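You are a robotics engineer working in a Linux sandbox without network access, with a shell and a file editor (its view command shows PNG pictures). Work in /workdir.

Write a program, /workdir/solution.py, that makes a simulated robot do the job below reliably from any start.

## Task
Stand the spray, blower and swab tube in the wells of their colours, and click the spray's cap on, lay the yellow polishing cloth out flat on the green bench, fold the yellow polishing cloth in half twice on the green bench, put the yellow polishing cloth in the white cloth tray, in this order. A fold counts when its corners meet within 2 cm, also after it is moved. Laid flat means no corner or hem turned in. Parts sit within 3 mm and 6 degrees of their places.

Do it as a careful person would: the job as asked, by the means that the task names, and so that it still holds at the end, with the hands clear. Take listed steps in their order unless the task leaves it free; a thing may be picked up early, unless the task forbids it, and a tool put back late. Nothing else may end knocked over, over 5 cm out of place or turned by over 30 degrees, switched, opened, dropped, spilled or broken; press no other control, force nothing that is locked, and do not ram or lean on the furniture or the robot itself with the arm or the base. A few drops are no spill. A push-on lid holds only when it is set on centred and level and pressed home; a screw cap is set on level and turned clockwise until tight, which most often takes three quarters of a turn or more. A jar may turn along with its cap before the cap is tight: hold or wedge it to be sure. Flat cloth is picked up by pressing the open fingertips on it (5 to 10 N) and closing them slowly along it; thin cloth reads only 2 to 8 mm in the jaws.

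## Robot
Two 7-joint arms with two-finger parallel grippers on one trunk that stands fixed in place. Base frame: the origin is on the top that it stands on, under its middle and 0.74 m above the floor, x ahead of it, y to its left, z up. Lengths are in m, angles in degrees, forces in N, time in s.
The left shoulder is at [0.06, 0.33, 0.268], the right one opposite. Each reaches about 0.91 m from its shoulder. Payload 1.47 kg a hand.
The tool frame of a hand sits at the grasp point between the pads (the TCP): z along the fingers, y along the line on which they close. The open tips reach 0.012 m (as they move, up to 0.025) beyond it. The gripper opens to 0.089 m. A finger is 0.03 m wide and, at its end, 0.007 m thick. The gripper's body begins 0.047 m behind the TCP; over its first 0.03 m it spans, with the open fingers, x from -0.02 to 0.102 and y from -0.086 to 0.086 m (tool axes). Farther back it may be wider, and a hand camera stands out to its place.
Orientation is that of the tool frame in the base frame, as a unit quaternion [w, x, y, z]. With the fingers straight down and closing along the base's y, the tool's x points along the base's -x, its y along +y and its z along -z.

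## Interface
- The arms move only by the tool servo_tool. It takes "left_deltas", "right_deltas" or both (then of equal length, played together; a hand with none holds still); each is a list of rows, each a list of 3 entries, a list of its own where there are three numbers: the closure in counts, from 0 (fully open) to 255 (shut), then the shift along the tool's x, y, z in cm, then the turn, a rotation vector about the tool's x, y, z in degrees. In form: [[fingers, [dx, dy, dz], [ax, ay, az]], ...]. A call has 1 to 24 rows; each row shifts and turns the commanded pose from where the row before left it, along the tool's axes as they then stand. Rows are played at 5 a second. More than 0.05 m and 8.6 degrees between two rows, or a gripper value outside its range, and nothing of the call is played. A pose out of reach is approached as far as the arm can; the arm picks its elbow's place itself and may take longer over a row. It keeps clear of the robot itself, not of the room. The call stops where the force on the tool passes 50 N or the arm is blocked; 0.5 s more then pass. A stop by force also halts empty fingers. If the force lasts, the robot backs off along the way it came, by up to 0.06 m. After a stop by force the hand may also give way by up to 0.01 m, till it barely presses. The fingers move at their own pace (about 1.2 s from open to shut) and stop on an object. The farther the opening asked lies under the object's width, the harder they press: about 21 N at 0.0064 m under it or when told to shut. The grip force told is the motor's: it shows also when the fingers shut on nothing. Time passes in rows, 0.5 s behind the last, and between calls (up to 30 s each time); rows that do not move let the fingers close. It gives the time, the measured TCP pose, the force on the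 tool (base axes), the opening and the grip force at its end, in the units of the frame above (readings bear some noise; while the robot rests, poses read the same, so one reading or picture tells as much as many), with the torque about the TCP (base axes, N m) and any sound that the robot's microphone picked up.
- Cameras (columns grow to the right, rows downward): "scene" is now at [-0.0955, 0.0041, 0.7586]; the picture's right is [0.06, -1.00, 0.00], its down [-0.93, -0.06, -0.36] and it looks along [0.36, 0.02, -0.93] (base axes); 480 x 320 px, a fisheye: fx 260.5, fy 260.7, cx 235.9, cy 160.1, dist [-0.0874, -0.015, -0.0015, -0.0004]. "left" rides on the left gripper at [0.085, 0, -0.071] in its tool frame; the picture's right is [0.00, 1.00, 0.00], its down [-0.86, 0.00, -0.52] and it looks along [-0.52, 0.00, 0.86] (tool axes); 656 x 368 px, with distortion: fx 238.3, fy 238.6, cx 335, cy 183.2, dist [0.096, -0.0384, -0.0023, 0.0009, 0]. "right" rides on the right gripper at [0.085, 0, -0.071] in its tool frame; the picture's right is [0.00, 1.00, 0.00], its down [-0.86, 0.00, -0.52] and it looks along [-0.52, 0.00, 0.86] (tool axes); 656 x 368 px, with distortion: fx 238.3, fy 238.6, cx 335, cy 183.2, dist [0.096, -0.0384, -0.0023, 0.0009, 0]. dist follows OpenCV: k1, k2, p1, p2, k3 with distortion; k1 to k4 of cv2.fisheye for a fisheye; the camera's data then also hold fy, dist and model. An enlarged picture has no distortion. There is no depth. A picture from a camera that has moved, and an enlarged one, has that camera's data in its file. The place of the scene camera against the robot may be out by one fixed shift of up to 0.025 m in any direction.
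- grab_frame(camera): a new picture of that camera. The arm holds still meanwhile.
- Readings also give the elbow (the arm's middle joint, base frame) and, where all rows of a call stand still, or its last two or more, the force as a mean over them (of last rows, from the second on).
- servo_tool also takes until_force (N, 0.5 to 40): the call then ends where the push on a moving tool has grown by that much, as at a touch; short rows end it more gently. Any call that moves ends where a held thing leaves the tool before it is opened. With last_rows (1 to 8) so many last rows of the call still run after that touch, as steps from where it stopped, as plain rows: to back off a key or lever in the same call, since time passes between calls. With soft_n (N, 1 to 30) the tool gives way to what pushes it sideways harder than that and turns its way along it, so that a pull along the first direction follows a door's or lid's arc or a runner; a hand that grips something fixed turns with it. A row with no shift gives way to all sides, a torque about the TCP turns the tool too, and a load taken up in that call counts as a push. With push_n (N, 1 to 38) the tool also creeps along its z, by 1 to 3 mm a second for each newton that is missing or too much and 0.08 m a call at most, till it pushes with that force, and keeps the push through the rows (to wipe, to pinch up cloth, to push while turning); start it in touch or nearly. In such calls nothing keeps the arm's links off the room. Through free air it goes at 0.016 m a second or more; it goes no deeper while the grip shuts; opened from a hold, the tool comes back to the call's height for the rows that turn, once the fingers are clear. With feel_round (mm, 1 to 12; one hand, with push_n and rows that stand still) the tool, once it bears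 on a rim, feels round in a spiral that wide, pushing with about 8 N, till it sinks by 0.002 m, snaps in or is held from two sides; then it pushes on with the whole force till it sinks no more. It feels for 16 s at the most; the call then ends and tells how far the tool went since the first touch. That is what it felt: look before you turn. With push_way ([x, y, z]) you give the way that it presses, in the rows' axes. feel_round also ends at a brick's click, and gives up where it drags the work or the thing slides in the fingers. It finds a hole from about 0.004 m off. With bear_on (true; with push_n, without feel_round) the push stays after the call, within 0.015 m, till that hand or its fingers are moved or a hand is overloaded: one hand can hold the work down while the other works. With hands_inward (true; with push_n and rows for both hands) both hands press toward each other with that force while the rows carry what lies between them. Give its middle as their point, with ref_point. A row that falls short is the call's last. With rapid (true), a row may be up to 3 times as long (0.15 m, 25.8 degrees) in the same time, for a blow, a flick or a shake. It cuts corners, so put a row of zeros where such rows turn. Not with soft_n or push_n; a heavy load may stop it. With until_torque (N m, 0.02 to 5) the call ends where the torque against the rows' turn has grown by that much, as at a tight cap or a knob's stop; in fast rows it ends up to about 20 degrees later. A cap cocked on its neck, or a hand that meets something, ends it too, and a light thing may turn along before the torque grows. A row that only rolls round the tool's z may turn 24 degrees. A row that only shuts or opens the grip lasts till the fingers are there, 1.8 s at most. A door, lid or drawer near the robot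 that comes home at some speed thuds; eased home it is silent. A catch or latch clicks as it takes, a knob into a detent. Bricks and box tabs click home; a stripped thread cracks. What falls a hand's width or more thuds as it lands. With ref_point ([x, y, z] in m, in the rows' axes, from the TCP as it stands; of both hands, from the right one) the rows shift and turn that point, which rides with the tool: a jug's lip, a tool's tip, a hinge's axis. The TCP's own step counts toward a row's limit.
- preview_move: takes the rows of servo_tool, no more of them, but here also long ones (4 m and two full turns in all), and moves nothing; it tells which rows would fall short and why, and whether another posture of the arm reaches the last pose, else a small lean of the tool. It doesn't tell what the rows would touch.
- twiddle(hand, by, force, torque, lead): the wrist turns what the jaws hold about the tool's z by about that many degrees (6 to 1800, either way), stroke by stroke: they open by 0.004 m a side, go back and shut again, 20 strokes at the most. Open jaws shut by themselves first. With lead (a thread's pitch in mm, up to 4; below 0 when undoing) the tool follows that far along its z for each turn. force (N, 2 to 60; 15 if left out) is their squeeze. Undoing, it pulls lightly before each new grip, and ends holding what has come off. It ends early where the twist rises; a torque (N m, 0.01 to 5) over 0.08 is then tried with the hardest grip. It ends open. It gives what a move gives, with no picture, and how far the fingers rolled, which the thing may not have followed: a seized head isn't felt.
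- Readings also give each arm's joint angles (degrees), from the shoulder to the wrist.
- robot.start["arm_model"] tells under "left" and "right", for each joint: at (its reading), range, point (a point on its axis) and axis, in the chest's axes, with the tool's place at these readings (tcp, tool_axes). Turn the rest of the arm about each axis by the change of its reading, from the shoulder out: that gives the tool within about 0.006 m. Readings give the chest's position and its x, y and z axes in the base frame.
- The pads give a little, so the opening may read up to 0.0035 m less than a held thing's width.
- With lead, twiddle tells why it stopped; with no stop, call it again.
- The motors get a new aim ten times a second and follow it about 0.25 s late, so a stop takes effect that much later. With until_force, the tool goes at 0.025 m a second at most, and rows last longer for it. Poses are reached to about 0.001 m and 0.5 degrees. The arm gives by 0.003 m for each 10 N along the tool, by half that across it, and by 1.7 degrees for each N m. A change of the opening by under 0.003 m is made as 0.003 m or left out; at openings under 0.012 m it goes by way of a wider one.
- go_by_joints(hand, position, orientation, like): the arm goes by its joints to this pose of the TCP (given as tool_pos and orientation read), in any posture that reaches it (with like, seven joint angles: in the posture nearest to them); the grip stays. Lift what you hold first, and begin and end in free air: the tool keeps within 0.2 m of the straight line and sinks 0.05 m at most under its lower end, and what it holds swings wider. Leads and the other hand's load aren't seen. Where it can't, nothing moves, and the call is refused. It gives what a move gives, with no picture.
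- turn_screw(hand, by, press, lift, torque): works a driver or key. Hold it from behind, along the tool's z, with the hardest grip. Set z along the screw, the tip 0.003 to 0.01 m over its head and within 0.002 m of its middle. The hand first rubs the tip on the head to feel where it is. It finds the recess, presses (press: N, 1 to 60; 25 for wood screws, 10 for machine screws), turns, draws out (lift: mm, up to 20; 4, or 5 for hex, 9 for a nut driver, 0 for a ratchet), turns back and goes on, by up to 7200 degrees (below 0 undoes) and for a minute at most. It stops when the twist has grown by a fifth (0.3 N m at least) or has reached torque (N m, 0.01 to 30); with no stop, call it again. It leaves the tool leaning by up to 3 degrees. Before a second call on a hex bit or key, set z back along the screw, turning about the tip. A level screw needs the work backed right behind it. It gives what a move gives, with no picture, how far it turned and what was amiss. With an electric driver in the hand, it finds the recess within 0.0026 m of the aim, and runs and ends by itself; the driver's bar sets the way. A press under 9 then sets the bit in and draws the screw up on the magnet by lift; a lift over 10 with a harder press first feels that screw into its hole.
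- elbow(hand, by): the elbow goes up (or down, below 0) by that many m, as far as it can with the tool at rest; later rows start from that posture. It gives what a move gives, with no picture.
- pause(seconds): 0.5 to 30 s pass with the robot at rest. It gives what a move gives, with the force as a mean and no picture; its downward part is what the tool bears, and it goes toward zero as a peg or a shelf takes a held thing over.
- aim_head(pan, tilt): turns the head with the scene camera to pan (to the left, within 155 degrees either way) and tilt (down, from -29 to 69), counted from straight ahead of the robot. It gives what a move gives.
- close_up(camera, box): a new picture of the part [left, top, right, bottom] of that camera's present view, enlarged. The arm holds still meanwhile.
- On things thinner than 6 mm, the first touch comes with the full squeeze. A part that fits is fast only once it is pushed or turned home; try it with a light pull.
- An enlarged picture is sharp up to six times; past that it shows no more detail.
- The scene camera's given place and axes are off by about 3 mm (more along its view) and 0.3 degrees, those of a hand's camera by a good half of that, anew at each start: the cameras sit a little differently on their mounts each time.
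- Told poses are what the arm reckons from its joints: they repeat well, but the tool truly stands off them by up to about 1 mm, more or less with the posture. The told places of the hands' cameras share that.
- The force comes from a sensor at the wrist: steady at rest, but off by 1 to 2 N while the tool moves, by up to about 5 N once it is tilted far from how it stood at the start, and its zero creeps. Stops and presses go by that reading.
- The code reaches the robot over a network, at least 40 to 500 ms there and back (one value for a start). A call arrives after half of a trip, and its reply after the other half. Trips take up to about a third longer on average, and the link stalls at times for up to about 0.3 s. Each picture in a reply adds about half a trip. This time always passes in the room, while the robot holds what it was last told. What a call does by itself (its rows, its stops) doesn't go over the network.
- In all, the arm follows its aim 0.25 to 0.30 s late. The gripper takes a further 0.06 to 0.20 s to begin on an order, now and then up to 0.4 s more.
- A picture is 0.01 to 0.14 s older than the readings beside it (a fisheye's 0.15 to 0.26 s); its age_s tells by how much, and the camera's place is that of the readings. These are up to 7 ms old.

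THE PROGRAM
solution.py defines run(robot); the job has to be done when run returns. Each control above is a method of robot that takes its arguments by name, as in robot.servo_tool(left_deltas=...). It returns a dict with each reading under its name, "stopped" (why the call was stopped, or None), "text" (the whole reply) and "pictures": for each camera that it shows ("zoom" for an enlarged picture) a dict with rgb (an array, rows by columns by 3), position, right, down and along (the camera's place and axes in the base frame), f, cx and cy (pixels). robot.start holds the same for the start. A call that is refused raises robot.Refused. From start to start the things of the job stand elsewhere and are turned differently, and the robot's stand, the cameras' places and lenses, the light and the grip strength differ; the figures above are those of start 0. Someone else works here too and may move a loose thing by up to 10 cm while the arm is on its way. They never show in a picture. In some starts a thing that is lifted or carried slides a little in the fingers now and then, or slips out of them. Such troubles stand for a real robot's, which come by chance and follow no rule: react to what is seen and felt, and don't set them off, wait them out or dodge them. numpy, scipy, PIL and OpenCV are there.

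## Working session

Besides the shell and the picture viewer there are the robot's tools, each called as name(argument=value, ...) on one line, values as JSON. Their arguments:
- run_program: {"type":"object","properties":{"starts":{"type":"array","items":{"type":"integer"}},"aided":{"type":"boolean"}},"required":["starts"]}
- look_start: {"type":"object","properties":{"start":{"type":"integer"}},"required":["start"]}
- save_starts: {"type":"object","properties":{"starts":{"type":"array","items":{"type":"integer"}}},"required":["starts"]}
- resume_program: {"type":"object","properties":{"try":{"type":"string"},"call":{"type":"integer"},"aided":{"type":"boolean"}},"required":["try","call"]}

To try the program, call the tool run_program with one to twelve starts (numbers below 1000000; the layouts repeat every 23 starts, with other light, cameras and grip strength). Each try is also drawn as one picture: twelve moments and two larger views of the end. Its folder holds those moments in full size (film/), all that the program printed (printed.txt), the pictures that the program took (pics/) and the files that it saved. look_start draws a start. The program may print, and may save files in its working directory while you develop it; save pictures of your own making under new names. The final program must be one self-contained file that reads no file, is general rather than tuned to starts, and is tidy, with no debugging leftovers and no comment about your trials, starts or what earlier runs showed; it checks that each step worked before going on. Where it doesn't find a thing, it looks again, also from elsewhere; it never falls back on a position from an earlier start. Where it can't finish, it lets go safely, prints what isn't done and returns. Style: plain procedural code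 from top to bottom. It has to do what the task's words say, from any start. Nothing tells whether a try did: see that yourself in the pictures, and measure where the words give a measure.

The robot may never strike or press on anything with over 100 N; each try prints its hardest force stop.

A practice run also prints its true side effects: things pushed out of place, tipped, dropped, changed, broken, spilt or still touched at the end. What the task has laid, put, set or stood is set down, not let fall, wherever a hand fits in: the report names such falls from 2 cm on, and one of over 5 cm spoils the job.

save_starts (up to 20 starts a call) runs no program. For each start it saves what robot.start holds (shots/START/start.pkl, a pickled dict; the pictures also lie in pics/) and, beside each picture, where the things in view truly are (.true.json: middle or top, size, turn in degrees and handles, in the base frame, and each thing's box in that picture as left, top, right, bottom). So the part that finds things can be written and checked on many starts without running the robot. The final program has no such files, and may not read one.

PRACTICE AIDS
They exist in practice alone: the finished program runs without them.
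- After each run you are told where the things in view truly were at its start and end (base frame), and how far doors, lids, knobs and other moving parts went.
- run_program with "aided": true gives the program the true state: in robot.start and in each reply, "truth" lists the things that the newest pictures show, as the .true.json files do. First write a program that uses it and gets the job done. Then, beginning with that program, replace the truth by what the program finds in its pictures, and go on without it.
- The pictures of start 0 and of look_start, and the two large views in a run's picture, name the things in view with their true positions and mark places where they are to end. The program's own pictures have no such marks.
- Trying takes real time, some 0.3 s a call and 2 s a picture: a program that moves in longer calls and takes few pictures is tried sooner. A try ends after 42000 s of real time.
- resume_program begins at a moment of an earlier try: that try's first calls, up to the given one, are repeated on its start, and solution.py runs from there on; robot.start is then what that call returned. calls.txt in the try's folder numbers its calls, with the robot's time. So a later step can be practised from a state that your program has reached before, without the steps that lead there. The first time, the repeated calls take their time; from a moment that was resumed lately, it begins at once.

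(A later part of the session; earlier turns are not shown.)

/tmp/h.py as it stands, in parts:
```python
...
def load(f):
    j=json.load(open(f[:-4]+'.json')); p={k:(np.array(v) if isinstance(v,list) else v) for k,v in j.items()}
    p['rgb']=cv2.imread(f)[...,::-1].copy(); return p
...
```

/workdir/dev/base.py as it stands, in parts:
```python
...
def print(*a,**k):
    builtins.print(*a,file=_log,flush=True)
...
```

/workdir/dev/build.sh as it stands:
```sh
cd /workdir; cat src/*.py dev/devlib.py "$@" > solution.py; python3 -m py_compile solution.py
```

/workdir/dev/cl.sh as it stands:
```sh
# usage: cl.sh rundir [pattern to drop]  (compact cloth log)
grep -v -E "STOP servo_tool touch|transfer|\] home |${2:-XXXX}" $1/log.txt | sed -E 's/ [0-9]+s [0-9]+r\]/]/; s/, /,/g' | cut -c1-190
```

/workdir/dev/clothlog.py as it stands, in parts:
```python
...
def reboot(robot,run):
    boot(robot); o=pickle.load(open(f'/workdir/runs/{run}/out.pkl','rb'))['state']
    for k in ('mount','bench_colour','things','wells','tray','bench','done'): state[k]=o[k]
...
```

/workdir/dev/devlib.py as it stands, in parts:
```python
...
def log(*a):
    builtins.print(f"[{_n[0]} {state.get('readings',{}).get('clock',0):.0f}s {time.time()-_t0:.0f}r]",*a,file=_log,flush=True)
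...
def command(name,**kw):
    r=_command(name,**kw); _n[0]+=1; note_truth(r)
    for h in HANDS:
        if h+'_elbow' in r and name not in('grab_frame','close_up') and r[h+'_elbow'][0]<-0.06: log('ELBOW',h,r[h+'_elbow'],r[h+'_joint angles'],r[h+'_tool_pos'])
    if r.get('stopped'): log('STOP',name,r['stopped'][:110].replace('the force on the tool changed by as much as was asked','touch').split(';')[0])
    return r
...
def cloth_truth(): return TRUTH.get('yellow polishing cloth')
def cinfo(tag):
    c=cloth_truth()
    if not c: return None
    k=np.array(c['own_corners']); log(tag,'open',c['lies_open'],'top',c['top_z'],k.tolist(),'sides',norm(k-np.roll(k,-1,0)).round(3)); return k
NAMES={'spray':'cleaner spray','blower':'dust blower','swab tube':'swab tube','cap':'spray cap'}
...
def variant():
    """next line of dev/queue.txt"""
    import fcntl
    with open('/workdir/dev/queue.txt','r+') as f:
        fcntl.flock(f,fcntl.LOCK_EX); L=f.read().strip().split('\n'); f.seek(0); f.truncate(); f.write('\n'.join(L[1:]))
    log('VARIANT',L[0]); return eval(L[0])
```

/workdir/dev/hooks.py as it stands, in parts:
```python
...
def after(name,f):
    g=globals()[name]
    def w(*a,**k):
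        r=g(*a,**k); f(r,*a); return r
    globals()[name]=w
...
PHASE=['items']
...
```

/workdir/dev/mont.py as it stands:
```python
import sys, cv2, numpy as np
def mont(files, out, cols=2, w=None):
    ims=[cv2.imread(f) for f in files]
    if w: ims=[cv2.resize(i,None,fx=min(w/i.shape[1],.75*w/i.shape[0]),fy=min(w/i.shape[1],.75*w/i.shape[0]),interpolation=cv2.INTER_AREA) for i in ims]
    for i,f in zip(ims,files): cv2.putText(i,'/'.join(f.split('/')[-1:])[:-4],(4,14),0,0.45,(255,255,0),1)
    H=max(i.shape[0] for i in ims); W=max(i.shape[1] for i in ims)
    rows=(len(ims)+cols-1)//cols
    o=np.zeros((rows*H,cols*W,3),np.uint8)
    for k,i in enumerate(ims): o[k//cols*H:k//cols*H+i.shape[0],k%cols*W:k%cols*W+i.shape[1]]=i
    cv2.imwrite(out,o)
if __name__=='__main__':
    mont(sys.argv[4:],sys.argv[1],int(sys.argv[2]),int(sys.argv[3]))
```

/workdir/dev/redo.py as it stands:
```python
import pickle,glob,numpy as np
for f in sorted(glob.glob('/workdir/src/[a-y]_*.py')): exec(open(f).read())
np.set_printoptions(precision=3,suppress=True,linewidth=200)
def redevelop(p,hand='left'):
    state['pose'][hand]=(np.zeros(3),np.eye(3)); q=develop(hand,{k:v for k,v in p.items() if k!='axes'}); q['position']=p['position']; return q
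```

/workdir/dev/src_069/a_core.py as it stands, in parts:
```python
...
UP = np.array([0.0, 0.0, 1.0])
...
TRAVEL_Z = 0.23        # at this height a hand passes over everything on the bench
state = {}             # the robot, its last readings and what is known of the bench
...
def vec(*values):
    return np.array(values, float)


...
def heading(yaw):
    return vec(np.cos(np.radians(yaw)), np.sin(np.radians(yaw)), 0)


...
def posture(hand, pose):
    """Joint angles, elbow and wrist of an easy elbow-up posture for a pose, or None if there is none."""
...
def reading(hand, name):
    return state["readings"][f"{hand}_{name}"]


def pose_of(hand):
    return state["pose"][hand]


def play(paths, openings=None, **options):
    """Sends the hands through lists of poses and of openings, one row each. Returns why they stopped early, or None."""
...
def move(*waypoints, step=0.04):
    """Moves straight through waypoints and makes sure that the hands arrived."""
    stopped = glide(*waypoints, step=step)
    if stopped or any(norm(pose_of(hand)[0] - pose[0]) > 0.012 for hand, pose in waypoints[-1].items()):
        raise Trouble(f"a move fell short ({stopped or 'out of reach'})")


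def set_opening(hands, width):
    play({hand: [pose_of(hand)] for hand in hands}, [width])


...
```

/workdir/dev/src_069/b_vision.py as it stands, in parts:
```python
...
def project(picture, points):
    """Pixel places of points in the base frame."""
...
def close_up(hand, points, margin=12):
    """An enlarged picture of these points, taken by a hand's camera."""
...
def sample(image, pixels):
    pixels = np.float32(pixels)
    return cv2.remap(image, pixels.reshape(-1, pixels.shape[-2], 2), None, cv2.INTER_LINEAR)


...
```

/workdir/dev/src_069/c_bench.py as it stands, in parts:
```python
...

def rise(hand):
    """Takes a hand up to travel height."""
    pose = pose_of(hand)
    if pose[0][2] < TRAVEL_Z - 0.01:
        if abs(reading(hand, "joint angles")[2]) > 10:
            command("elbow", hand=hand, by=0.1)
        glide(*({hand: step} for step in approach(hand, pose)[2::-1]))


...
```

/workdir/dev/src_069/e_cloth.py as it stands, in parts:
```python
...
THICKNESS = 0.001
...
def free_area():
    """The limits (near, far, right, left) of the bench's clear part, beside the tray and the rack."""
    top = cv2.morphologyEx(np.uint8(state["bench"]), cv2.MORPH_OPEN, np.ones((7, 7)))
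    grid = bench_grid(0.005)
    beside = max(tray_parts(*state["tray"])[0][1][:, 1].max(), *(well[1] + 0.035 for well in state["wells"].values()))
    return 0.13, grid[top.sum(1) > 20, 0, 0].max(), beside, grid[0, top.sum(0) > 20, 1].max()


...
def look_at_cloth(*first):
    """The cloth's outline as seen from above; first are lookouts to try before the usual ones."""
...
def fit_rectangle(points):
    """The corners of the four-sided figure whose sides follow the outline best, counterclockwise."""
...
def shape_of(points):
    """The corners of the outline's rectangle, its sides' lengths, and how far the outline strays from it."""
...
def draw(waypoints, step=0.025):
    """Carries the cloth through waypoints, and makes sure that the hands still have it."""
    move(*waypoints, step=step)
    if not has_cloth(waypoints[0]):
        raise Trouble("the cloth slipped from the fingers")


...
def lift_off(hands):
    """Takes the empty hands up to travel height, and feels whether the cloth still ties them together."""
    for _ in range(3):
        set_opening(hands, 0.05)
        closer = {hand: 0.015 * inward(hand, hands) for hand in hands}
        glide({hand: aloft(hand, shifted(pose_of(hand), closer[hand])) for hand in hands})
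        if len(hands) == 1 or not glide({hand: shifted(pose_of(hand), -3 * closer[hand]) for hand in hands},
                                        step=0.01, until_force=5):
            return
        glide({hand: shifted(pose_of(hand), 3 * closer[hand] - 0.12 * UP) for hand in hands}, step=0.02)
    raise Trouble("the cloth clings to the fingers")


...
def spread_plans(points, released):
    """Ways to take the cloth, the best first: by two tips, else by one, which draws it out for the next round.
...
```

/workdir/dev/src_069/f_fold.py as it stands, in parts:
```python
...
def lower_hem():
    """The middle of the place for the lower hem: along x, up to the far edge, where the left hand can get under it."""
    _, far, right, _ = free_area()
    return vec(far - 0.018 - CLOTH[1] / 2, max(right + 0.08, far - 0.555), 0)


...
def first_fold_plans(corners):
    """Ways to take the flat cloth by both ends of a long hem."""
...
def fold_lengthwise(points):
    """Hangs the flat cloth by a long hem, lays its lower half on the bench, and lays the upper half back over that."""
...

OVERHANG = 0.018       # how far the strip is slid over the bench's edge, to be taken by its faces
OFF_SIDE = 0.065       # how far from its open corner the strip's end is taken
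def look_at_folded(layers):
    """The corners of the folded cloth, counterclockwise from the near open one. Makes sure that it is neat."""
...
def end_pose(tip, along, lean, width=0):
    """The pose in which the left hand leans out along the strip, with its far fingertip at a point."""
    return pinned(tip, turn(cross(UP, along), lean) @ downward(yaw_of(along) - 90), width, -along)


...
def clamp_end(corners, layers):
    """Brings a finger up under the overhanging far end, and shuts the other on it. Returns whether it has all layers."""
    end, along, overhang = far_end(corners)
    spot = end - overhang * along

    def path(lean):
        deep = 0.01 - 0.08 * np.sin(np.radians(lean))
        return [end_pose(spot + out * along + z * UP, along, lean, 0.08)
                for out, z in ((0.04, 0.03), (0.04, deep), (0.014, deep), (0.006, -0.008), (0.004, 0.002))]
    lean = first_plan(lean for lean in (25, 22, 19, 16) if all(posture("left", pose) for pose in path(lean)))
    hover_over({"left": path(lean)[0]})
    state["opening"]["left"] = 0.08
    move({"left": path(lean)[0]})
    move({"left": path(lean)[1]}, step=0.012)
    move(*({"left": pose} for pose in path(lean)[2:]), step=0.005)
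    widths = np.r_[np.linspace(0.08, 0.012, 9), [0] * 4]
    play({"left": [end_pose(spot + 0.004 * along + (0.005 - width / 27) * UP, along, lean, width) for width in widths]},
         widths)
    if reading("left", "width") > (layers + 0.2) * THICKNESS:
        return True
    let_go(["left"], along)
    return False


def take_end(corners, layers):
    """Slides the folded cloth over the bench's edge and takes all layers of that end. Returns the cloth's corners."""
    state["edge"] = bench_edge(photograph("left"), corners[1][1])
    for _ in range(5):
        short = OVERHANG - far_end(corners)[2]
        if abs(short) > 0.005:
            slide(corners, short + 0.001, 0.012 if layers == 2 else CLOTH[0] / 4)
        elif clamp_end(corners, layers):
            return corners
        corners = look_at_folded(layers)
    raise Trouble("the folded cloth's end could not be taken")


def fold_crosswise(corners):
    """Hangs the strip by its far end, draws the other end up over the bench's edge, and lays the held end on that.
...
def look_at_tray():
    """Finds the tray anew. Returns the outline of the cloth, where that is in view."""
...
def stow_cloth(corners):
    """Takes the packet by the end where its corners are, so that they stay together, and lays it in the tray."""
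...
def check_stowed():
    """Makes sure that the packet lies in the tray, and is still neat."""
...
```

resume_program(try="069_start8", call=213, aided=true)

```text
start 8: the program ran to its end; ended at 497 s after 34 calls; force stops 0; side effects: none; picture: runs/070_start8/film.png
truly, at the start (base frame, m): cleaner spray middle [0.206, -0.312, 0.055], turned 63.0 degrees; dust blower middle [0.328, -0.324, 0.063], turned -52.0 degrees; swab tube middle [0.465, -0.325, 0.045], turned -62.0 degrees; spray cap middle [0.138, -0.251, 0.015], turned 120.0 degrees; yellow polishing cloth middle [0.368, 0.213, 0.02], its own corners [[0.439, 0.17, 0.001], [0.473, 0.241, 0.009], [0.273, 0.253, 0.001], [0.362, 0.115, 0.001]], 23% lying open; green bench top [0.21, 0.05, 0.0], turned 90.0 degrees; white cloth tray top [0.43, -0.17, 0.004], turned 90.0 degrees; white cloth tray middle [0.43, -0.17, 0.013], turned 90.0 degrees
truly, at the end (base frame, m): cleaner spray middle [0.241, -0.199, 0.06], turned 63.0 degrees; dust blower middle [0.24, -0.135, 0.068], turned -52.0 degrees; swab tube middle [0.241, -0.074, 0.05], turned -32.0 degrees; spray cap middle [0.241, -0.199, 0.106], turned 120.0 degrees; yellow polishing cloth middle [0.4, 0.119, 0.004], its own corners [[0.581, 0.058, 0.011], [0.587, 0.052, 0.005], [0.214, 0.045, 0.001], [0.232, 0.067, 0.003]], 51% lying open; green bench top [0.21, 0.05, 0.0], turned 90.0 degrees; white cloth tray top [0.43, -0.17, 0.004], turned 90.0 degrees; white cloth tray middle [0.43, -0.17, 0.013], turned 90.0 degrees
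```

resume_program(try="069_start10", call=251, aided=true)

```text
start 10: the program ran to its end; ended at 495 s after 19 calls; force stops 0; side effects: polishing cloth is still touched; picture: runs/071_start10/film.png
truly, at the start (base frame, m): cleaner spray middle [0.314, -0.363, 0.055], turned -36.0 degrees; dust blower middle [0.551, -0.38, 0.063], turned -41.0 degrees; swab tube middle [0.482, -0.378, 0.045], turned -113.0 degrees; spray cap middle [0.38, -0.385, 0.015], turned -95.0 degrees; yellow polishing cloth middle [0.341, 0.171, 0.017], its own corners [[0.399, 0.141, 0.001], [0.453, 0.197, 0.004], [0.281, 0.252, 0.001], [0.294, 0.036, 0.002]], 26% lying open; green bench top [0.21, 0.0, 0.0], turned 90.0 degrees; white cloth tray top [0.43, -0.22, 0.004], turned 90.0 degrees; white cloth tray middle [0.43, -0.22, 0.013], turned 90.0 degrees
truly, at the end (base frame, m): cleaner spray middle [0.241, -0.25, 0.06], turned -36.0 degrees; dust blower middle [0.241, -0.186, 0.068], turned -41.0 degrees; swab tube middle [0.241, -0.126, 0.05], turned -83.0 degrees; spray cap middle [0.241, -0.25, 0.106], turned -95.0 degrees; yellow polishing cloth middle [0.449, 0.131, 0.003], its own corners [[0.622, 0.053, -0.012], [0.621, 0.051, -0.014], [0.258, 0.072, 0.001], [0.269, 0.072, 0.005]], 49% lying open; green bench top [0.21, 0.0, 0.0], turned 90.0 degrees; white cloth tray top [0.43, -0.22, 0.004], turned 90.0 degrees; white cloth tray middle [0.43, -0.22, 0.013], turned 90.0 degrees
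```

```bash
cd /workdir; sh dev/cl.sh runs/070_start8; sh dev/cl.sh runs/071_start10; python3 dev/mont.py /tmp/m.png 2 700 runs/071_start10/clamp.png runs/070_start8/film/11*
```

```text
[0] VARIANT 'fold1'
[3] == fold1
[6] J [-5.3,-29.8,-0.9,164.6,-0.8,45.3,-95.0] [-0.04,0.3221,0.5481] [331,360,90]
[7] corner [0,-1] truth-found [[0,-1,1]]
[8] J [-5.2,-23.8,-1.6,170.9,-1.3,32.9,-95.5] [-0.0101,0.3248,0.557] [315,359,41]
[9] J [-5.2,-23.8,-1.6,170.9,-1.3,33.0,-95.5] [-0.0101,0.3248,0.557] [315,359,41]
[10] J [-4.6,-13.5,-2.6,172.4,-0.6,21.2,-96.1] [0.0419,0.331,0.565] [313,359,2]
[11] J [-4.7,-13.0,-2.5,172.1,-0.7,20.9,-95.9] [0.0451,0.331,0.5649] [314,359,2]
[12] J [-4.5,-9.7,-1.9,168.9,-1.0,20.7,-94.6] [0.0622,0.3319,0.5661] [331,359,2]
[12] pinch left 0.0023
[13] J [-4.5,-9.7,-1.9,168.9,-1.0,20.8,-94.6] [0.0622,0.3319,0.5661] [331,359,2]
[14] corner [-3,2] truth-found [[-2,0,1]]
[15] J [-4.5,-9.7,-1.9,168.9,-1.0,20.7,-94.6] [0.0622,0.3319,0.5661] [331,359,2]
[16] J [-4.5,-9.7,-1.9,168.9,-1.0,20.7,-94.6] [0.0622,0.3319,0.5661] [331,359,2]
[17] J [-4.5,-9.7,-1.9,168.9,-1.0,20.8,-94.6] [0.0622,0.3319,0.5661] [331,359,2]
[18] J [-4.5,-9.6,-1.9,168.9,-1.0,20.7,-94.6] [0.0631,0.3319,0.5658] [331,359,2]
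[19] J [-4.5,-9.7,-1.9,168.9,-1.0,20.8,-94.6] [0.0621,0.332,0.5659] [331,359,2]
[19] pinch right 0.004
[21] ELBOW left [-0.0717,0.2699,0.5282] [-8.3,-34.7,50.8,120.6,26.3,83.8,33.7] [0.2602,0.0047,0.313]
[21] J [-8.3,-34.7,50.8,120.6,26.3,83.8,33.7] [-0.0717,0.2699,0.5282] [260,5,289]
[22] ELBOW left [-0.0881,0.288,0.5228] [-2.9,-38.1,41.0,163.7,28.9,56.3,12.1] [0.2629,0.1872,0.1084]
[23] ELBOW left [-0.09,0.2968,0.5228] [1.5,-37.5,44.7,165.4,34.9,48.8,15.1] [0.2612,0.1556,0.0989]
[23] J [1.5,-37.5,44.7,165.4,34.9,48.8,15.1] [-0.09,0.2968,0.5228] [261,156,74]
[24] corner [-13,4] truth-found [[2,2,1]]
[25] corner [-3,0] truth-found [[0,1,3]]
[26] J [-12.2,-12.8,68.7,162.4,29.3,25.1,27.9] [0.0249,0.2719,0.5579] [253,101,5]
[27] held [[574,83,10],[587,57,4],[214,59,1],[232,102,2]] gaps [30,373,47,343] [361,358] tips [[253,101,5],[547,98,5]]
[28] J [-21.4,-8.1,78.0,159.9,20.0,23.1,36.9] [0.05,0.2711,0.56] [254,81,2]
[29] J [-21.4,-8.1,78.0,159.9,20.0,23.1,37.0] [0.05,0.2711,0.56] [254,81,2]
[30] J [-9.2,-17.8,64.7,157.4,29.3,33.8,28.3] [0.0,0.2719,0.554] [265,81,37]
[31] J [-9.3,-17.7,64.8,157.4,29.3,33.8,28.4] [0.001,0.2722,0.5539] [265,81,36]
[32] ELBOW left [-0.089,0.29,0.5219] [-1.8,-38.2,42.0,140.5,25.9,71.7,23.8] [0.2803,0.0819,0.2339]
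[32] J [-1.8,-38.2,42.0,140.5,25.9,71.7,23.8] [-0.089,0.29,0.5219] [280,82,209]
[33] ELBOW left [-0.1251,0.3089,0.5001] [4.1,-45.9,40.6,144.4,28.8,75.8,26.1] [0.2357,0.0824,0.2347]
[33] J [4.1,-45.9,40.6,144.4,28.8,75.8,26.1] [-0.1251,0.3089,0.5001] [236,82,210]
[34] FOLD1 [[581,58,11],[587,52,5],[214,45,1],[232,67,3]] gaps [10,373,28,349] [367,355] tips []
[0] VARIANT 'clamp'
[4] shape [375,147,377,144] 5 open 0.51 [[248,71],[622,47],[631,194],[255,214]]
[5] edge 0.6110000000000001 0.015408729859312246
[7] play w 0.0804 ff 0.0 F [0.7,-0.2,-0.3]
[8] k [[618,51,1],[624,49,-2],[249,72,1],[260,71,5]] gaps [7,376,12,359] [370,365] tips [[611,113,38]]
[9] play w 0.0804 ff 0.0 F [0.2,-0.2,-0.3]
[10] k [[618,51,1],[624,49,-2],[249,72,1],[260,71,5]] gaps [7,376,12,359] [370,365] tips [[611,112,-15]]
[11] play w 0.0804 ff 0.0 F [0.4,-0.2,-0.5]
[12] k [[617,52,4],[624,51,2],[249,72,1],[260,71,5]] gaps [7,376,12,358] [369,365] tips [[575,115,11]]
[13] play w 0.0036 ff 6.0 F [0.7,-0.4,2.4]
[14] k [[622,53,-12],[621,51,-14],[258,72,1],[269,72,5]] gaps [3,364,12,354] [365,353] tips [[615,113,7]]
[14] clamp True 0.0036
[15] clamped [[622,53,-12],[621,51,-14],[258,72,1],[269,72,5]] gaps [3,364,12,354] [365,353] tips [[615,113,7]]
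[16] pause w 0.0036 ff 6.4 F [0.6,-0.3,2.3]
[17] pause w 0.0036 ff 6.2 F [0.7,-0.4,2.5]
[18] pause w 0.0036 ff 6.6 F [0.7,-0.4,2.4]
```

View /tmp/m.png

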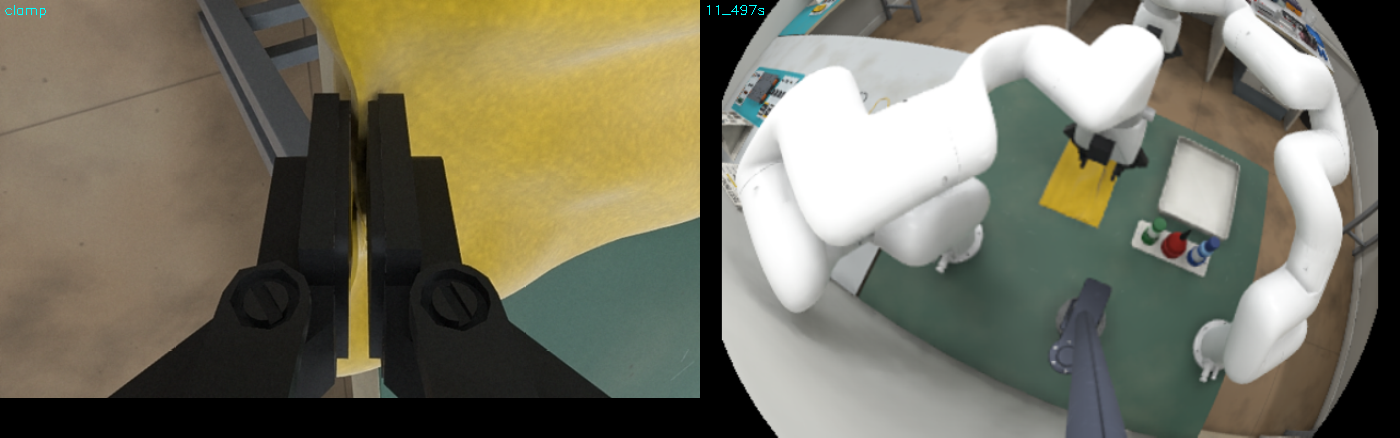

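```bash
cd /workdir && sh dev/cl.sh runs/069_start0 | sed -n '/^\[112/,/^\[193/p' | cut -c1-110; sh dev/cl.sh runs/069_start3 | sed -n '/^\[107/,/^\[138/p' | cut -c1-110; python3 - <<'E'
import cv2,numpy as np
a=cv2.imread('runs/069_start0/views.png')[:600]; b=cv2.imread('runs/069_start3/views.png')[:300]; c=cv2.imread('runs/069_start7/views.png')[:600]
cv2.imwrite('/tmp/m.png',np.vstack([a,b,c]))
E
```

```text
[112] shape [111,230,128,269] 29 open 0.3 [[273,139],[381,113],[478,321],[371,390]]
[120] pinch left 0.0
[125] pinch left 0.0032
[131] pinch right 0.0
[137] pinch right 0.0
[137] set_down ({'left': (-1,0),'right': (1,180)},) the fingers missed the cloth
[149] shape [164,218,149,290] 27 open 0.32 [[253,162],[412,203],[514,396],[368,428]]
[155] pinch left 0.0017
[157] set_down ({'left': (-1,180)},) the cloth slipped from the fingers
[165] shape [167,221,150,293] 28 open 0.32 [[251,159],[412,202],[514,398],[367,427]]
[172] pinch right 0.004
[177] pinch left 0.0027
[180] STOP servo_tool stopped in row 14 (left hand): touch
[180] stretch 0.449
[193] shape [325,1411,1784,258] 1389 open 0.39 [[332,297],[543,50],[202,-1319],[553,430]]
[107] shape [148,272,252,397] 55 open 0.49 [[268,62],[386,-27],[520,210],[405,434]]
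[114] pinch right 0.0029
[120] pinch left 0.0
[125] pinch left 0.0013
[126] set_down ({'right': (-1,0),'left': (1,0)},) the cloth slipped from the fingers
[138] shape [136,203,144,172] 37 open 0.25 [[268,7],[367,-87],[482,80],[359,153]]
```

View /tmp/m.png

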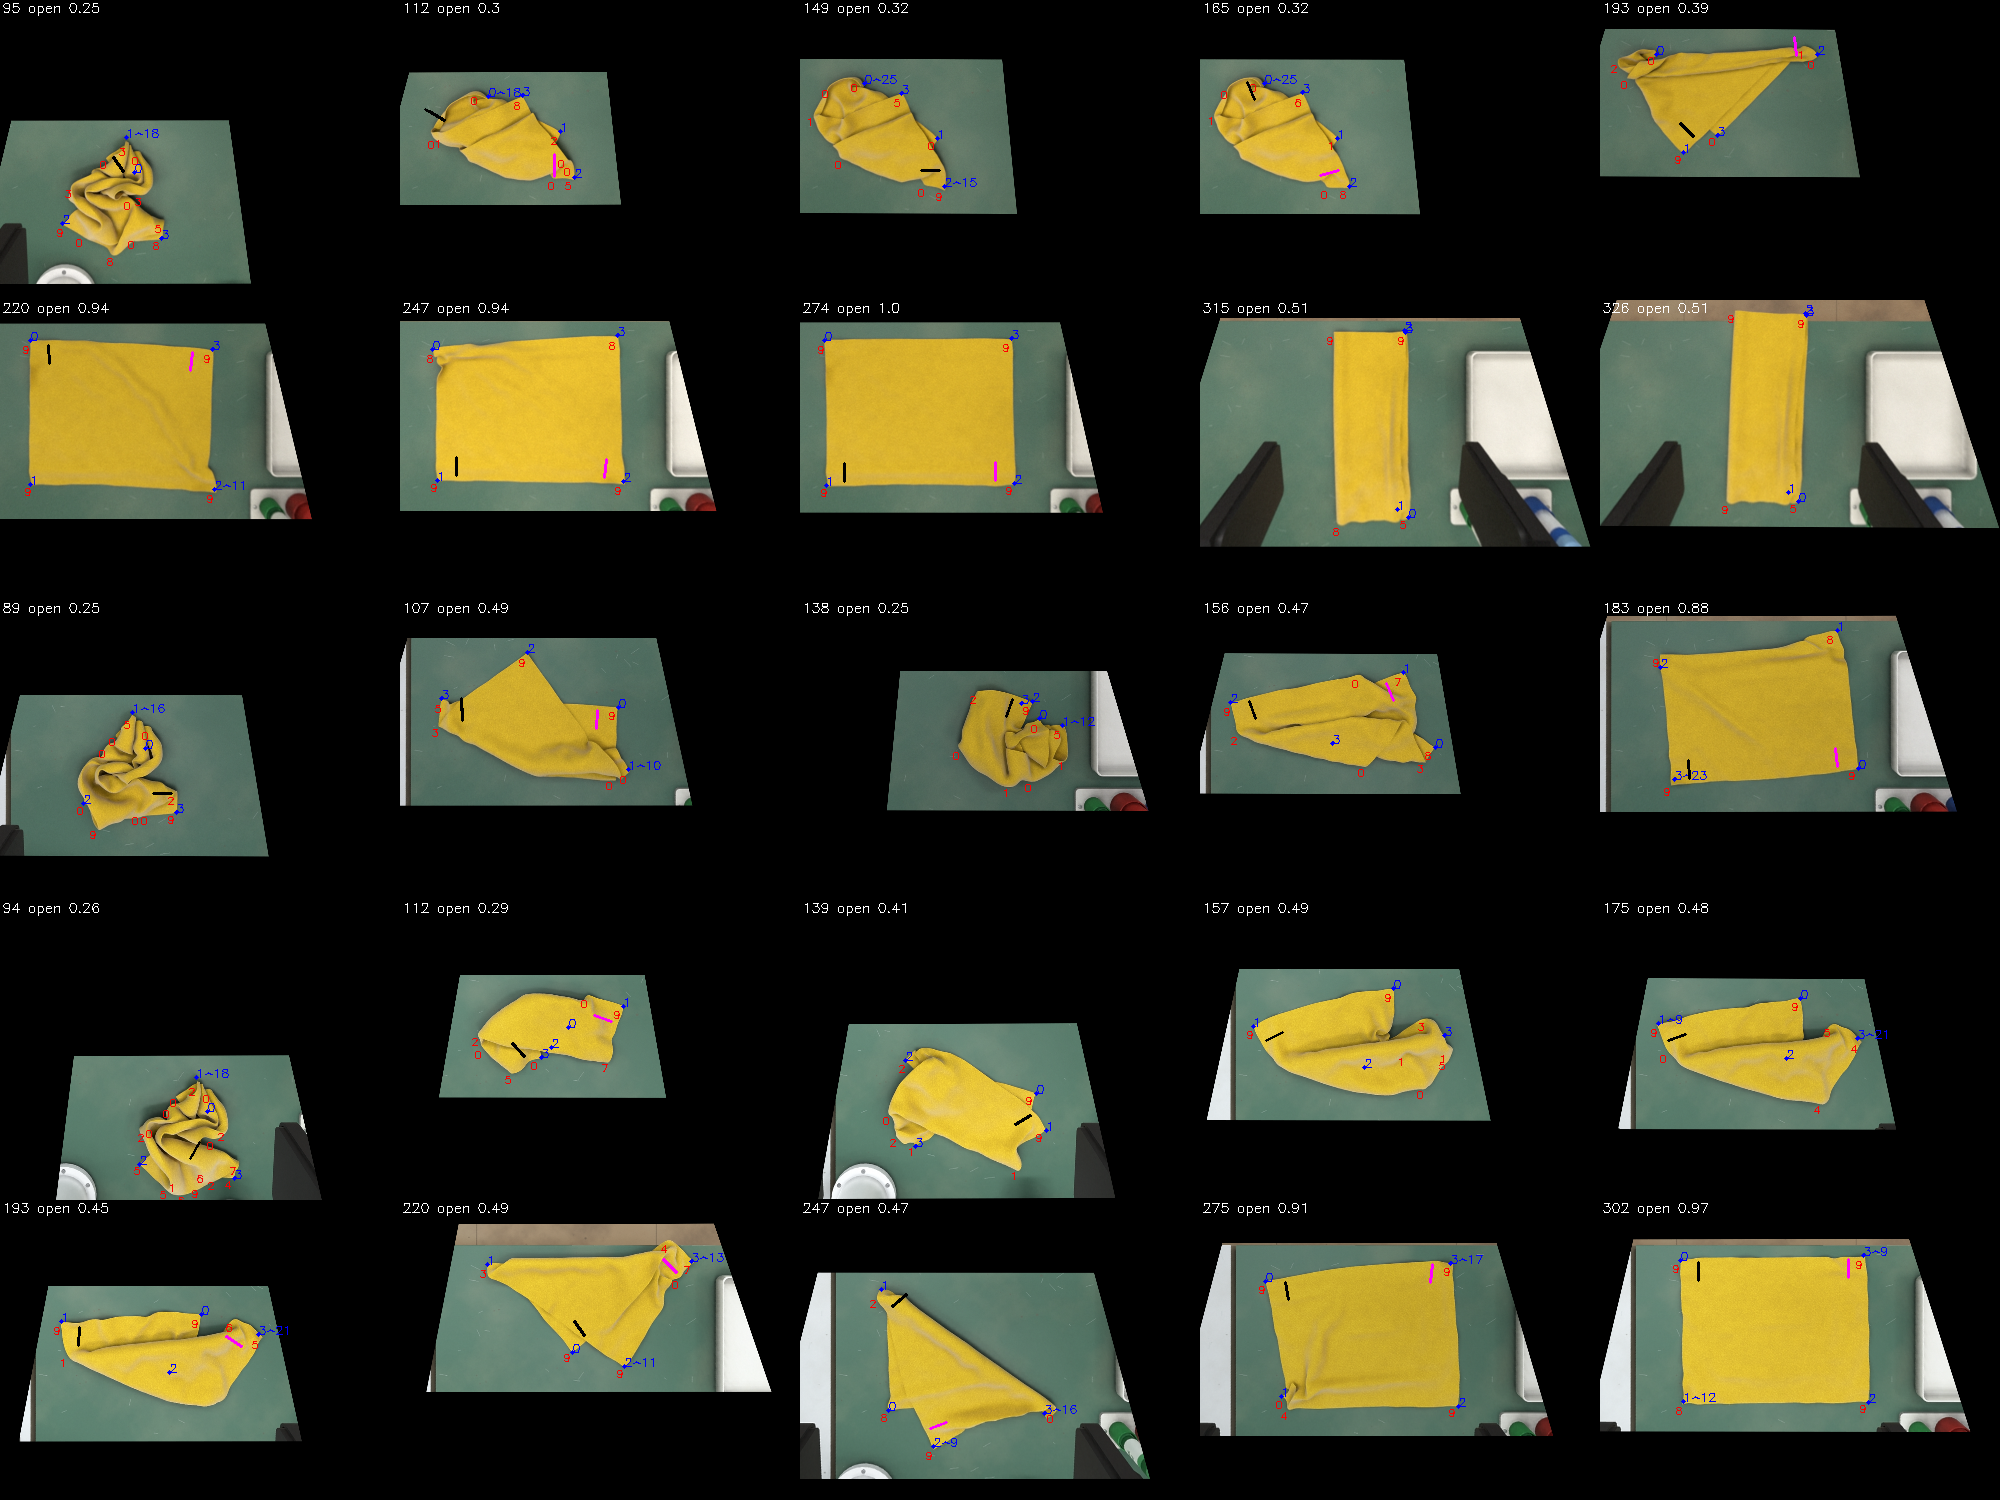

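```bash
cd /workdir && for d in runs/067_* runs/069_* runs/070_*; do python3 - $d <<'E'
import sys,re,numpy as np
L=open(sys.argv[1]+'/log.txt').read().split('\n'); ph=0
for l in L:
    if '== fold1' in l: ph=1; o=[]
    if 'FLAT' in l: fl=np.array(eval(re.search(r'(\[\[.*?\]\])',l)[1]))
    if ph and ' pinch ' in l: o.append(l.split()[-2][0]+l.split()[-1][3:])
    if ph and (' held ' in l or 'FOLD1' in l):
        k=np.array(eval(re.search(r'(\[\[.*?\]\])',l)[1]))
        if ' held ' in l:
            t=np.array(eval(l.split('tips ')[1])); t=t[np.argsort(t[:,0])]; i=np.argsort(k[:,0]); n,f=i[:2],i[2:]; n=n[np.argsort(k[n,1])]; f=f[np.argsort(k[f,1])]; k0=k
            o+=['top-tip near',(k[n[1]]-t[0]).tolist(),'far',(k[f[1]]-t[1]).tolist()]
        else:
            o+=['| top-low',(k[n[1]]-k[n[0]]).tolist(),(k[f[1]]-k[f[0]]).tolist(),'low moved',(k-k0)[n[0],:2].tolist(),(k-k0)[f[0],:2].tolist()]
            try: hem=fl[[n[1],f[1]],:2].tolist()
            except: hem=''
            print(sys.argv[1][5:],hem,*o); ph=0
E
done | sed 's/, /,/g'
```

```text
067_start18 [[285,308],[289,-58]] l029 r029 top-tip near [-33,-2,8] far [32,-16,-1] | top-low [-3,6,-3] [-7,2,7] low moved [-3,-28] [2,-5]
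067_start2 [[284,347],[289,-20]] l029 r029 top-tip near [-29,-13,-2] far [43,-15,-3] | top-low [10,3,3] [3,4,1] low moved [0,-11] [1,-4]
067_start4 [[285,348],[285,-20]] l03 r03 top-tip near [-30,-16,-3] far [37,-18,-3] | top-low [9,4,4] [-5,1,1] low moved [0,-6] [-1,-6]
067_start9 [[507,-32],[523,340]] r03 l03 top-tip near [-33,-10,9] far [22,1,-3] | top-low [2,6,2] [-17,24,2] low moved [-2,-8] [0,-5]
069_start0 [[279,407],[283,31]] l027 r027 top-tip near [-28,-16,-3] far [38,-17,-3] | top-low [16,22,3] [3,3,2] low moved [2,-12] [1,-8]
069_start1 [[288,401],[287,28]] l029 r029 top-tip near [-30,-18,-2] far [35,-18,0] | top-low [-1,9,2] [-1,0,1] low moved [0,-13] [1,-4]
069_start10 [[292,351],[295,-22]] l029 r029 top-tip near [-30,-15,0] far [37,-15,-2] | top-low [11,0,5] [-6,3,2] low moved [-2,-5] [-1,-10]
069_start10 [[293,356],[294,-16]] l029 r029 top-tip near [-29,-16,-3] far [11,-20,6] | top-low [3,4,2] [-4,3,6] low moved [0,-11] [-1,-8]
069_start10 [[286,347],[289,-25]] l029 r029 top-tip near [-31,-16,-3] far [38,-15,-1] | top-low [5,8,2] [3,10,0] low moved [2,-11] [4,-22]
069_start3 [[272,349],[283,-22]] l029 r029 top-tip near [-22,-19,8] far [35,-16,6] | top-low [2,10,2] [1,3,0] low moved [-1,-11] [1,-9]
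069_start5 [[285,408],[286,37]] l029 r029 top-tip near [-24,-18,11] far [37,-16,-1] | top-low [3,4,1] [-2,6,3] low moved [-9,-21] [0,-13]
069_start6 [[289,348],[296,-26]] l029 r029 top-tip near [-34,-17,-2] far [37,-14,-1] | top-low [4,3,2] [-1,7,6] low moved [0,-5] [0,-6]
069_start7 [[539,-67],[530,299]] r027 l027 top-tip near [-25,-20,0] far [34,-16,-2] | top-low [2,14,5] [-16,-6,3] low moved [0,-18] [2,-8]
069_start8 [[287,395],[289,25]] l029 r036 top-tip near [-35,-15,-2] far [33,-11,8] | top-low [7,5,4] [-7,14,6] low moved [-1,-16] [2,-6]
070_start8  l023 r04 top-tip near [-21,1,-3] far [27,-15,5] | top-low [18,22,2] [-6,6,6] low moved [0,-14] [0,-5]
```

```bash
cd /workdir && cat > /tmp/c.py <<'E'
exec(open('/workdir/dev/redo.py').read())
rows=[]
for d in sorted(glob.glob('/workdir/runs/069_*')+glob.glob('/workdir/runs/067_*')):
    o=pickle.load(open(d+'/out.pkl','rb')); prev=None
    for s in o['shots']:
        t=s['truth']
        if t and prev and prev>.93 and .48<t['lies_open']<.53:
            c,sides,_=shape_of(s['pts'])
            if abs(np.sort(sides)[0]-.146)<.012:
                c=np.roll(c,-np.argmin(c@[1,1,0]),0); ims=[]
                for k,sg in((0,1),(1,-1)):
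                    a,b=np.mgrid[-.015:.075:.0005,.075:-.015:-.0005]
                    g=c[k]+np.stack([sg*a,b,0*a],-1)
                    im=np.ascontiguousarray(sample(np.float32(s['pic']['rgb']),project(s['pic'],g)).astype(np.uint8)[...,::-1])
                    for q in t['own_corners']:
                        u=(int((.075-(q[1]-c[k][1]))*2000),int((sg*(q[0]-c[k][0])+.015)*2000)); cv2.circle(im,u,2,(255,0,0),-1)
                    cv2.putText(im,d[-10:]+str(k),(2,12),0,.4,(255,255,255),1); ims.append(im)
                rows.append(np.vstack(ims))
        prev=t and t['lies_open']
rows+=[0*rows[0]]*(-len(rows)%8)
cv2.imwrite('/tmp/m.png',np.vstack([np.hstack(rows[i:i+8]) for i in range(0,len(rows),8)]))
E
python3 /tmp/c.py
```

```text
(no output)
```

View /tmp/m.png

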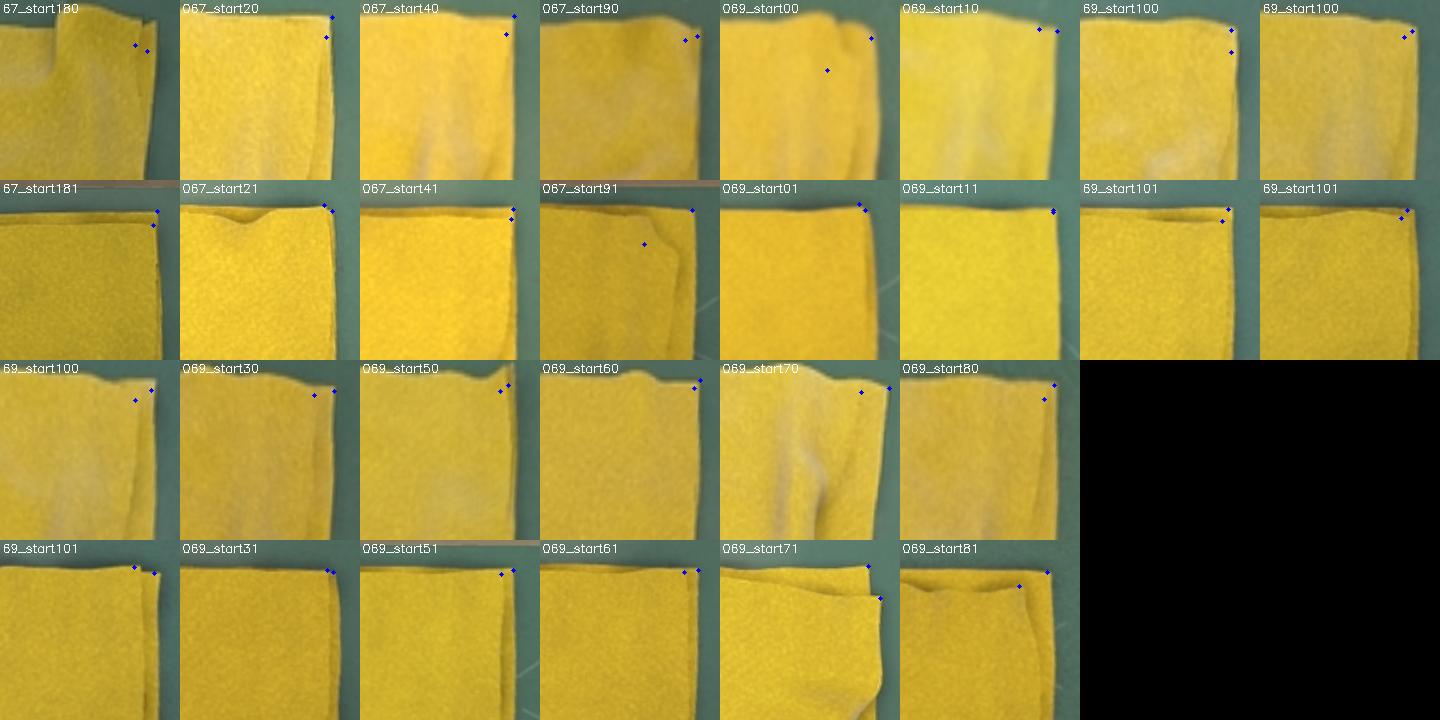

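```bash
cd /workdir
python3 - <<'E'
s=open('src/c_bench.py').read()
s=s.replace('''def rise(hand):
    """Takes a hand up to travel height."""
    pose = pose_of(hand)
    if pose[0][2] < TRAVEL_Z - 0.01:
        if abs(reading(hand, "joint angles")[2]) > 10:
            command("elbow", hand=hand, by=0.1)
''','''def raise_elbows(hands):
    """Brings up elbows that have drifted aside, lest they swing back to the wall."""
    for hand in hands:
        if abs(reading(hand, "joint angles")[2]) > 12:
            command("elbow", hand=hand, by=0.1)


def rise(hand):
    """Takes a hand up to travel height."""
    pose = pose_of(hand)
    if pose[0][2] < TRAVEL_Z - 0.01:
        raise_elbows([hand])
''')
open('src/c_bench.py','w').write(s)
s=open('src/e_cloth.py').read()
s=s.replace('''    move(*waypoints, step=step)
    if not has_cloth''','''    raise_elbows(waypoints[0])
    move(*waypoints, step=step)
    if not has_cloth''')
s=s.replace('''        set_opening(hands, 0.05)
''','''        set_opening(hands, 0.05)
        raise_elbows(hands)
''')
open('src/e_cloth.py','w').write(s)
s=open('src/f_fold.py').read()
s=s.replace('OVERHANG = 0.018 ','OVERHANG = 0.023 ')
s=s.replace('((0.04, 0.03), (0.04, deep), (0.014, deep), (0.006, -0.008), (0.004, 0.002))','((0.044, 0.03), (0.044, deep), (0.02, deep), (0.011, -0.008), (0.005, 0.002))')
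s=s.replace('''    widths = np.r_[np.linspace(0.08, 0.012, 9), [0] * 4]
    play({"left": [end_pose(spot + 0.004 * along + (0.005 - width / 27) * UP, along, lean, width) for width in widths]},
         widths)
''','''    widths = np.r_[np.linspace(0.08, 0.012, 16), [0] * 4]
    play({"left": [end_pose(spot + 0.005 * along + (0.005 - width / 27) * UP, along, lean, width) for width in widths]},
         widths)
    for _ in range(5):
        if reading("left", "width") > (layers + 3) * THICKNESS:
            command("pause", seconds=1)
''')
s=s.replace('if abs(short) > 0.005:','if abs(short) > 0.004:')
open('src/f_fold.py','w').write(s)
E
cat > /tmp/p.py <<'E'
exec(open('/workdir/dev/redo.py').read())
for run in ('069_start0','069_start3','069_start7','067_start9','067_start18'):
  o=pickle.load(open(f'/workdir/runs/{run}/out.pkl','rb')); state.update(o['state']); print(run,np.round(free_area(),3),lower_hem())
  far=free_area()[1]
  for y in (0,.02,.04):
    spot=vec(far,lower_hem()[1]+OFF_SIDE+y,0); r=[]
    for a in (-4,0,4):
      along=heading(a)
      def path(lean):
        deep = 0.01 - 0.08 * np.sin(np.radians(lean))
        return [end_pose(spot + out * along + z * UP, along, lean, 0.08) for out, z in ((0.044, 0.03), (0.044, deep), (0.02, deep), (0.011, -0.008), (0.005, 0.002))]
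      r.append(next((lean for lean in (25,22,19,16) if all(posture('left',p) for p in path(lean))),None))
    print('   lean',y,r,end='')
  print()
  flats=[s for s in o['shots'] if s['truth'] and s['truth']['lies_open']>.93]
  for OFF_CORNER in (.037,.028,.022):
    print('  ',OFF_CORNER,[sum(bool(p) for p in first_fold_plans(fit_rectangle(s['pts']))) for s in flats],[bool(next(filter(None,itertools.islice(spread_plans(s['pts'],[]),8)),None)) for s in flats])
E
python3 /tmp/p.py
```

```text
069_start0 [ 0.13   0.605 -0.04   0.49 ] [0.402 0.05  0.   ]
   lean 0 [25, 25, 25]   lean 0.02 [25, 25, 25]   lean 0.04 [25, 25, 25]
   0.037 [2, 2, 2] [True, True, True]
   0.028 [2, 2, 2] [True, True, True]
   0.022 [2, 2, 2] [True, True, True]
069_start3 [ 0.13   0.61  -0.09   0.445] [0.407 0.055 0.   ]
   lean 0 [22, 25, 25]   lean 0.02 [25, 25, 25]   lean 0.04 [25, 25, 25]
   0.037 [2] [True]
   0.028 [2] [True]
   0.022 [2] [True]
069_start7 [ 0.13   0.56  -0.139  0.395] [0.357 0.005 0.   ]
   lean 0 [25, 25, 25]   lean 0.02 [25, 25, 25]   lean 0.04 [25, 25, 25]
   0.037 [1] [True]
   0.028 [1] [True]
   0.022 [1] [True]
067_start9 [ 0.13   0.56  -0.089  0.44 ] [0.357 0.005 0.   ]
   lean 0 [25, 25, 25]   lean 0.02 [25, 25, 25]   lean 0.04 [25, 25, 25]
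   0.037 [1, 2, 1] [True, True, True]
   0.028 [1, 2, 1] [True, True, True]
   0.022 [1, 2, 1] [True, True, True]
067_start18 [ 0.13   0.61  -0.139  0.39 ] [0.407 0.055 0.   ]
   lean 0 [22, 25, 25]   lean 0.02 [25, 25, 25]   lean 0.04 [25, 25, 25]
   0.037 [2, 2, 2] [True, True, True]
   0.028 [2, 2, 2] [True, True, True]
   0.022 [2, 2, 2] [True, True, True]
```

```bash
cd /workdir && cat >> dev/hooks.py <<'E'
def _corners(r,layers):
    if layers==2 and PHASE[0]=='fold1':
        for k in (0,1):
            p=close_up('left',[r[k]+[a*.035,b*.035+.015,0] for a in(-1,1) for b in(-1,1)],2)
            LAST.setdefault('corners',[]).append(dict(pic={a:v for a,v in p.items() if a not in('colour','blurred','smooth','light')},truth=cloth_truth(),corners=r,k=k))
        pickle.dump(LAST['corners'],open('corners.pkl','wb'))
after('look_at_folded',_corners)
E
cat > dev/e37.py <<'E'
def run(robot):
    global OFF_CORNER
    v,OFF_CORNER=variant()
    reboot(robot,v); PHASE[0]='fold1'
    if v=='069_start8': fold_lengthwise(look_at_cloth())
    fold_crosswise(look_at_folded(2))
    look_at_tray()
    stow_cloth(look_at_folded(4))
    check_stowed()
E
sh dev/build.sh dev/clothlog.py dev/hooks.py dev/e37.py; printf "'069_start8',.024\n'069_start8',.024\n'069_start8',.037\n'069_start10',.037\n" > dev/queue.txt
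```

```text
(no output)
```

resume_program(try="069_start8", call=213, aided=true)

```text
start 8: the program crashed; ended at 609 s after 94 calls; force stops 0; side effects: none; picture: runs/072_start8/film.png
truly, at the start (base frame, m): cleaner spray middle [0.206, -0.312, 0.055], turned 63.0 degrees; dust blower middle [0.328, -0.324, 0.063], turned -52.0 degrees; swab tube middle [0.465, -0.325, 0.045], turned -62.0 degrees; spray cap middle [0.138, -0.251, 0.015], turned 120.0 degrees; yellow polishing cloth middle [0.368, 0.213, 0.02], its own corners [[0.439, 0.17, 0.001], [0.473, 0.241, 0.009], [0.273, 0.253, 0.001], [0.362, 0.115, 0.001]], 23% lying open; green bench top [0.21, 0.05, 0.0], turned 90.0 degrees; white cloth tray top [0.43, -0.17, 0.004], turned 90.0 degrees; white cloth tray middle [0.43, -0.17, 0.013], turned 90.0 degrees
truly, at the end (base frame, m): cleaner spray middle [0.241, -0.199, 0.06], turned 63.0 degrees; dust blower middle [0.24, -0.135, 0.068], turned -52.0 degrees; swab tube middle [0.241, -0.074, 0.05], turned -32.0 degrees; spray cap middle [0.241, -0.199, 0.106], turned 120.0 degrees; yellow polishing cloth middle [0.518, 0.112, 0.007], its own corners [[0.612, 0.036, 0.002], [0.469, 0.175, 0.01], [0.639, 0.135, -0.048], [0.604, 0.027, 0.001]], 29% lying open; green bench top [0.21, 0.05, 0.0], turned 90.0 degrees; white cloth tray top [0.43, -0.17, 0.004], turned 90.0 degrees; white cloth tray middle [0.43, -0.17, 0.013], turned 90.0 degrees
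Traceback (most recent call last):
  File "solution.py", line 1838, in run
    stow_cloth(look_at_folded(4))
               ~~~~~~~~~~~~~~^^^
  File "solution.py", line 1795, in w
    r=g(*a,**k); f(r,*a); return r
  File "solution.py", line 1465, in look_at_folded
    raise Trouble("the cloth's corners do not meet")
<run_path>.Trouble: the cloth's corners do not meet
```

resume_program(try="069_start8", call=213, aided=true)

```text
start 8: the program ran to its end; ended at 666 s after 120 calls; force stops 0; side effects: none; picture: runs/073_start8/film.png
truly, at the start (base frame, m): cleaner spray middle [0.206, -0.312, 0.055], turned 63.0 degrees; dust blower middle [0.328, -0.324, 0.063], turned -52.0 degrees; swab tube middle [0.465, -0.325, 0.045], turned -62.0 degrees; spray cap middle [0.138, -0.251, 0.015], turned 120.0 degrees; yellow polishing cloth middle [0.368, 0.213, 0.02], its own corners [[0.439, 0.17, 0.001], [0.473, 0.241, 0.009], [0.273, 0.253, 0.001], [0.362, 0.115, 0.001]], 23% lying open; green bench top [0.21, 0.05, 0.0], turned 90.0 degrees; white cloth tray top [0.43, -0.17, 0.004], turned 90.0 degrees; white cloth tray middle [0.43, -0.17, 0.013], turned 90.0 degrees
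truly, at the end (base frame, m): cleaner spray middle [0.241, -0.199, 0.06], turned 63.0 degrees; dust blower middle [0.24, -0.135, 0.068], turned -52.0 degrees; swab tube middle [0.241, -0.074, 0.05], turned -32.0 degrees; spray cap middle [0.241, -0.199, 0.106], turned 120.0 degrees; yellow polishing cloth middle [0.436, -0.173, 0.009], its own corners [[0.531, -0.239, 0.005], [0.532, -0.231, 0.008], [0.52, -0.239, 0.007], [0.518, -0.237, 0.005]], 26% lying open; green bench top [0.21, 0.05, 0.0], turned 90.0 degrees; white cloth tray top [0.43, -0.17, 0.004], turned 90.0 degrees; white cloth tray middle [0.43, -0.17, 0.013], turned 90.0 degrees; red test lead middle [0.258, 0.66, 0.003]; red plug middle [0.131, 0.634, 0.006], turned 90.0 degrees; red plug middle [0.131, 0.686, 0.006], turned 90.0 degrees; yellow test lead middle [0.258, 0.776, 0.003]; yellow plug middle [0.134, 0.75, 0.006], turned 90.0 degrees; yellow plug middle [0.134, 0.802, 0.006], turned 90.0 degrees
```

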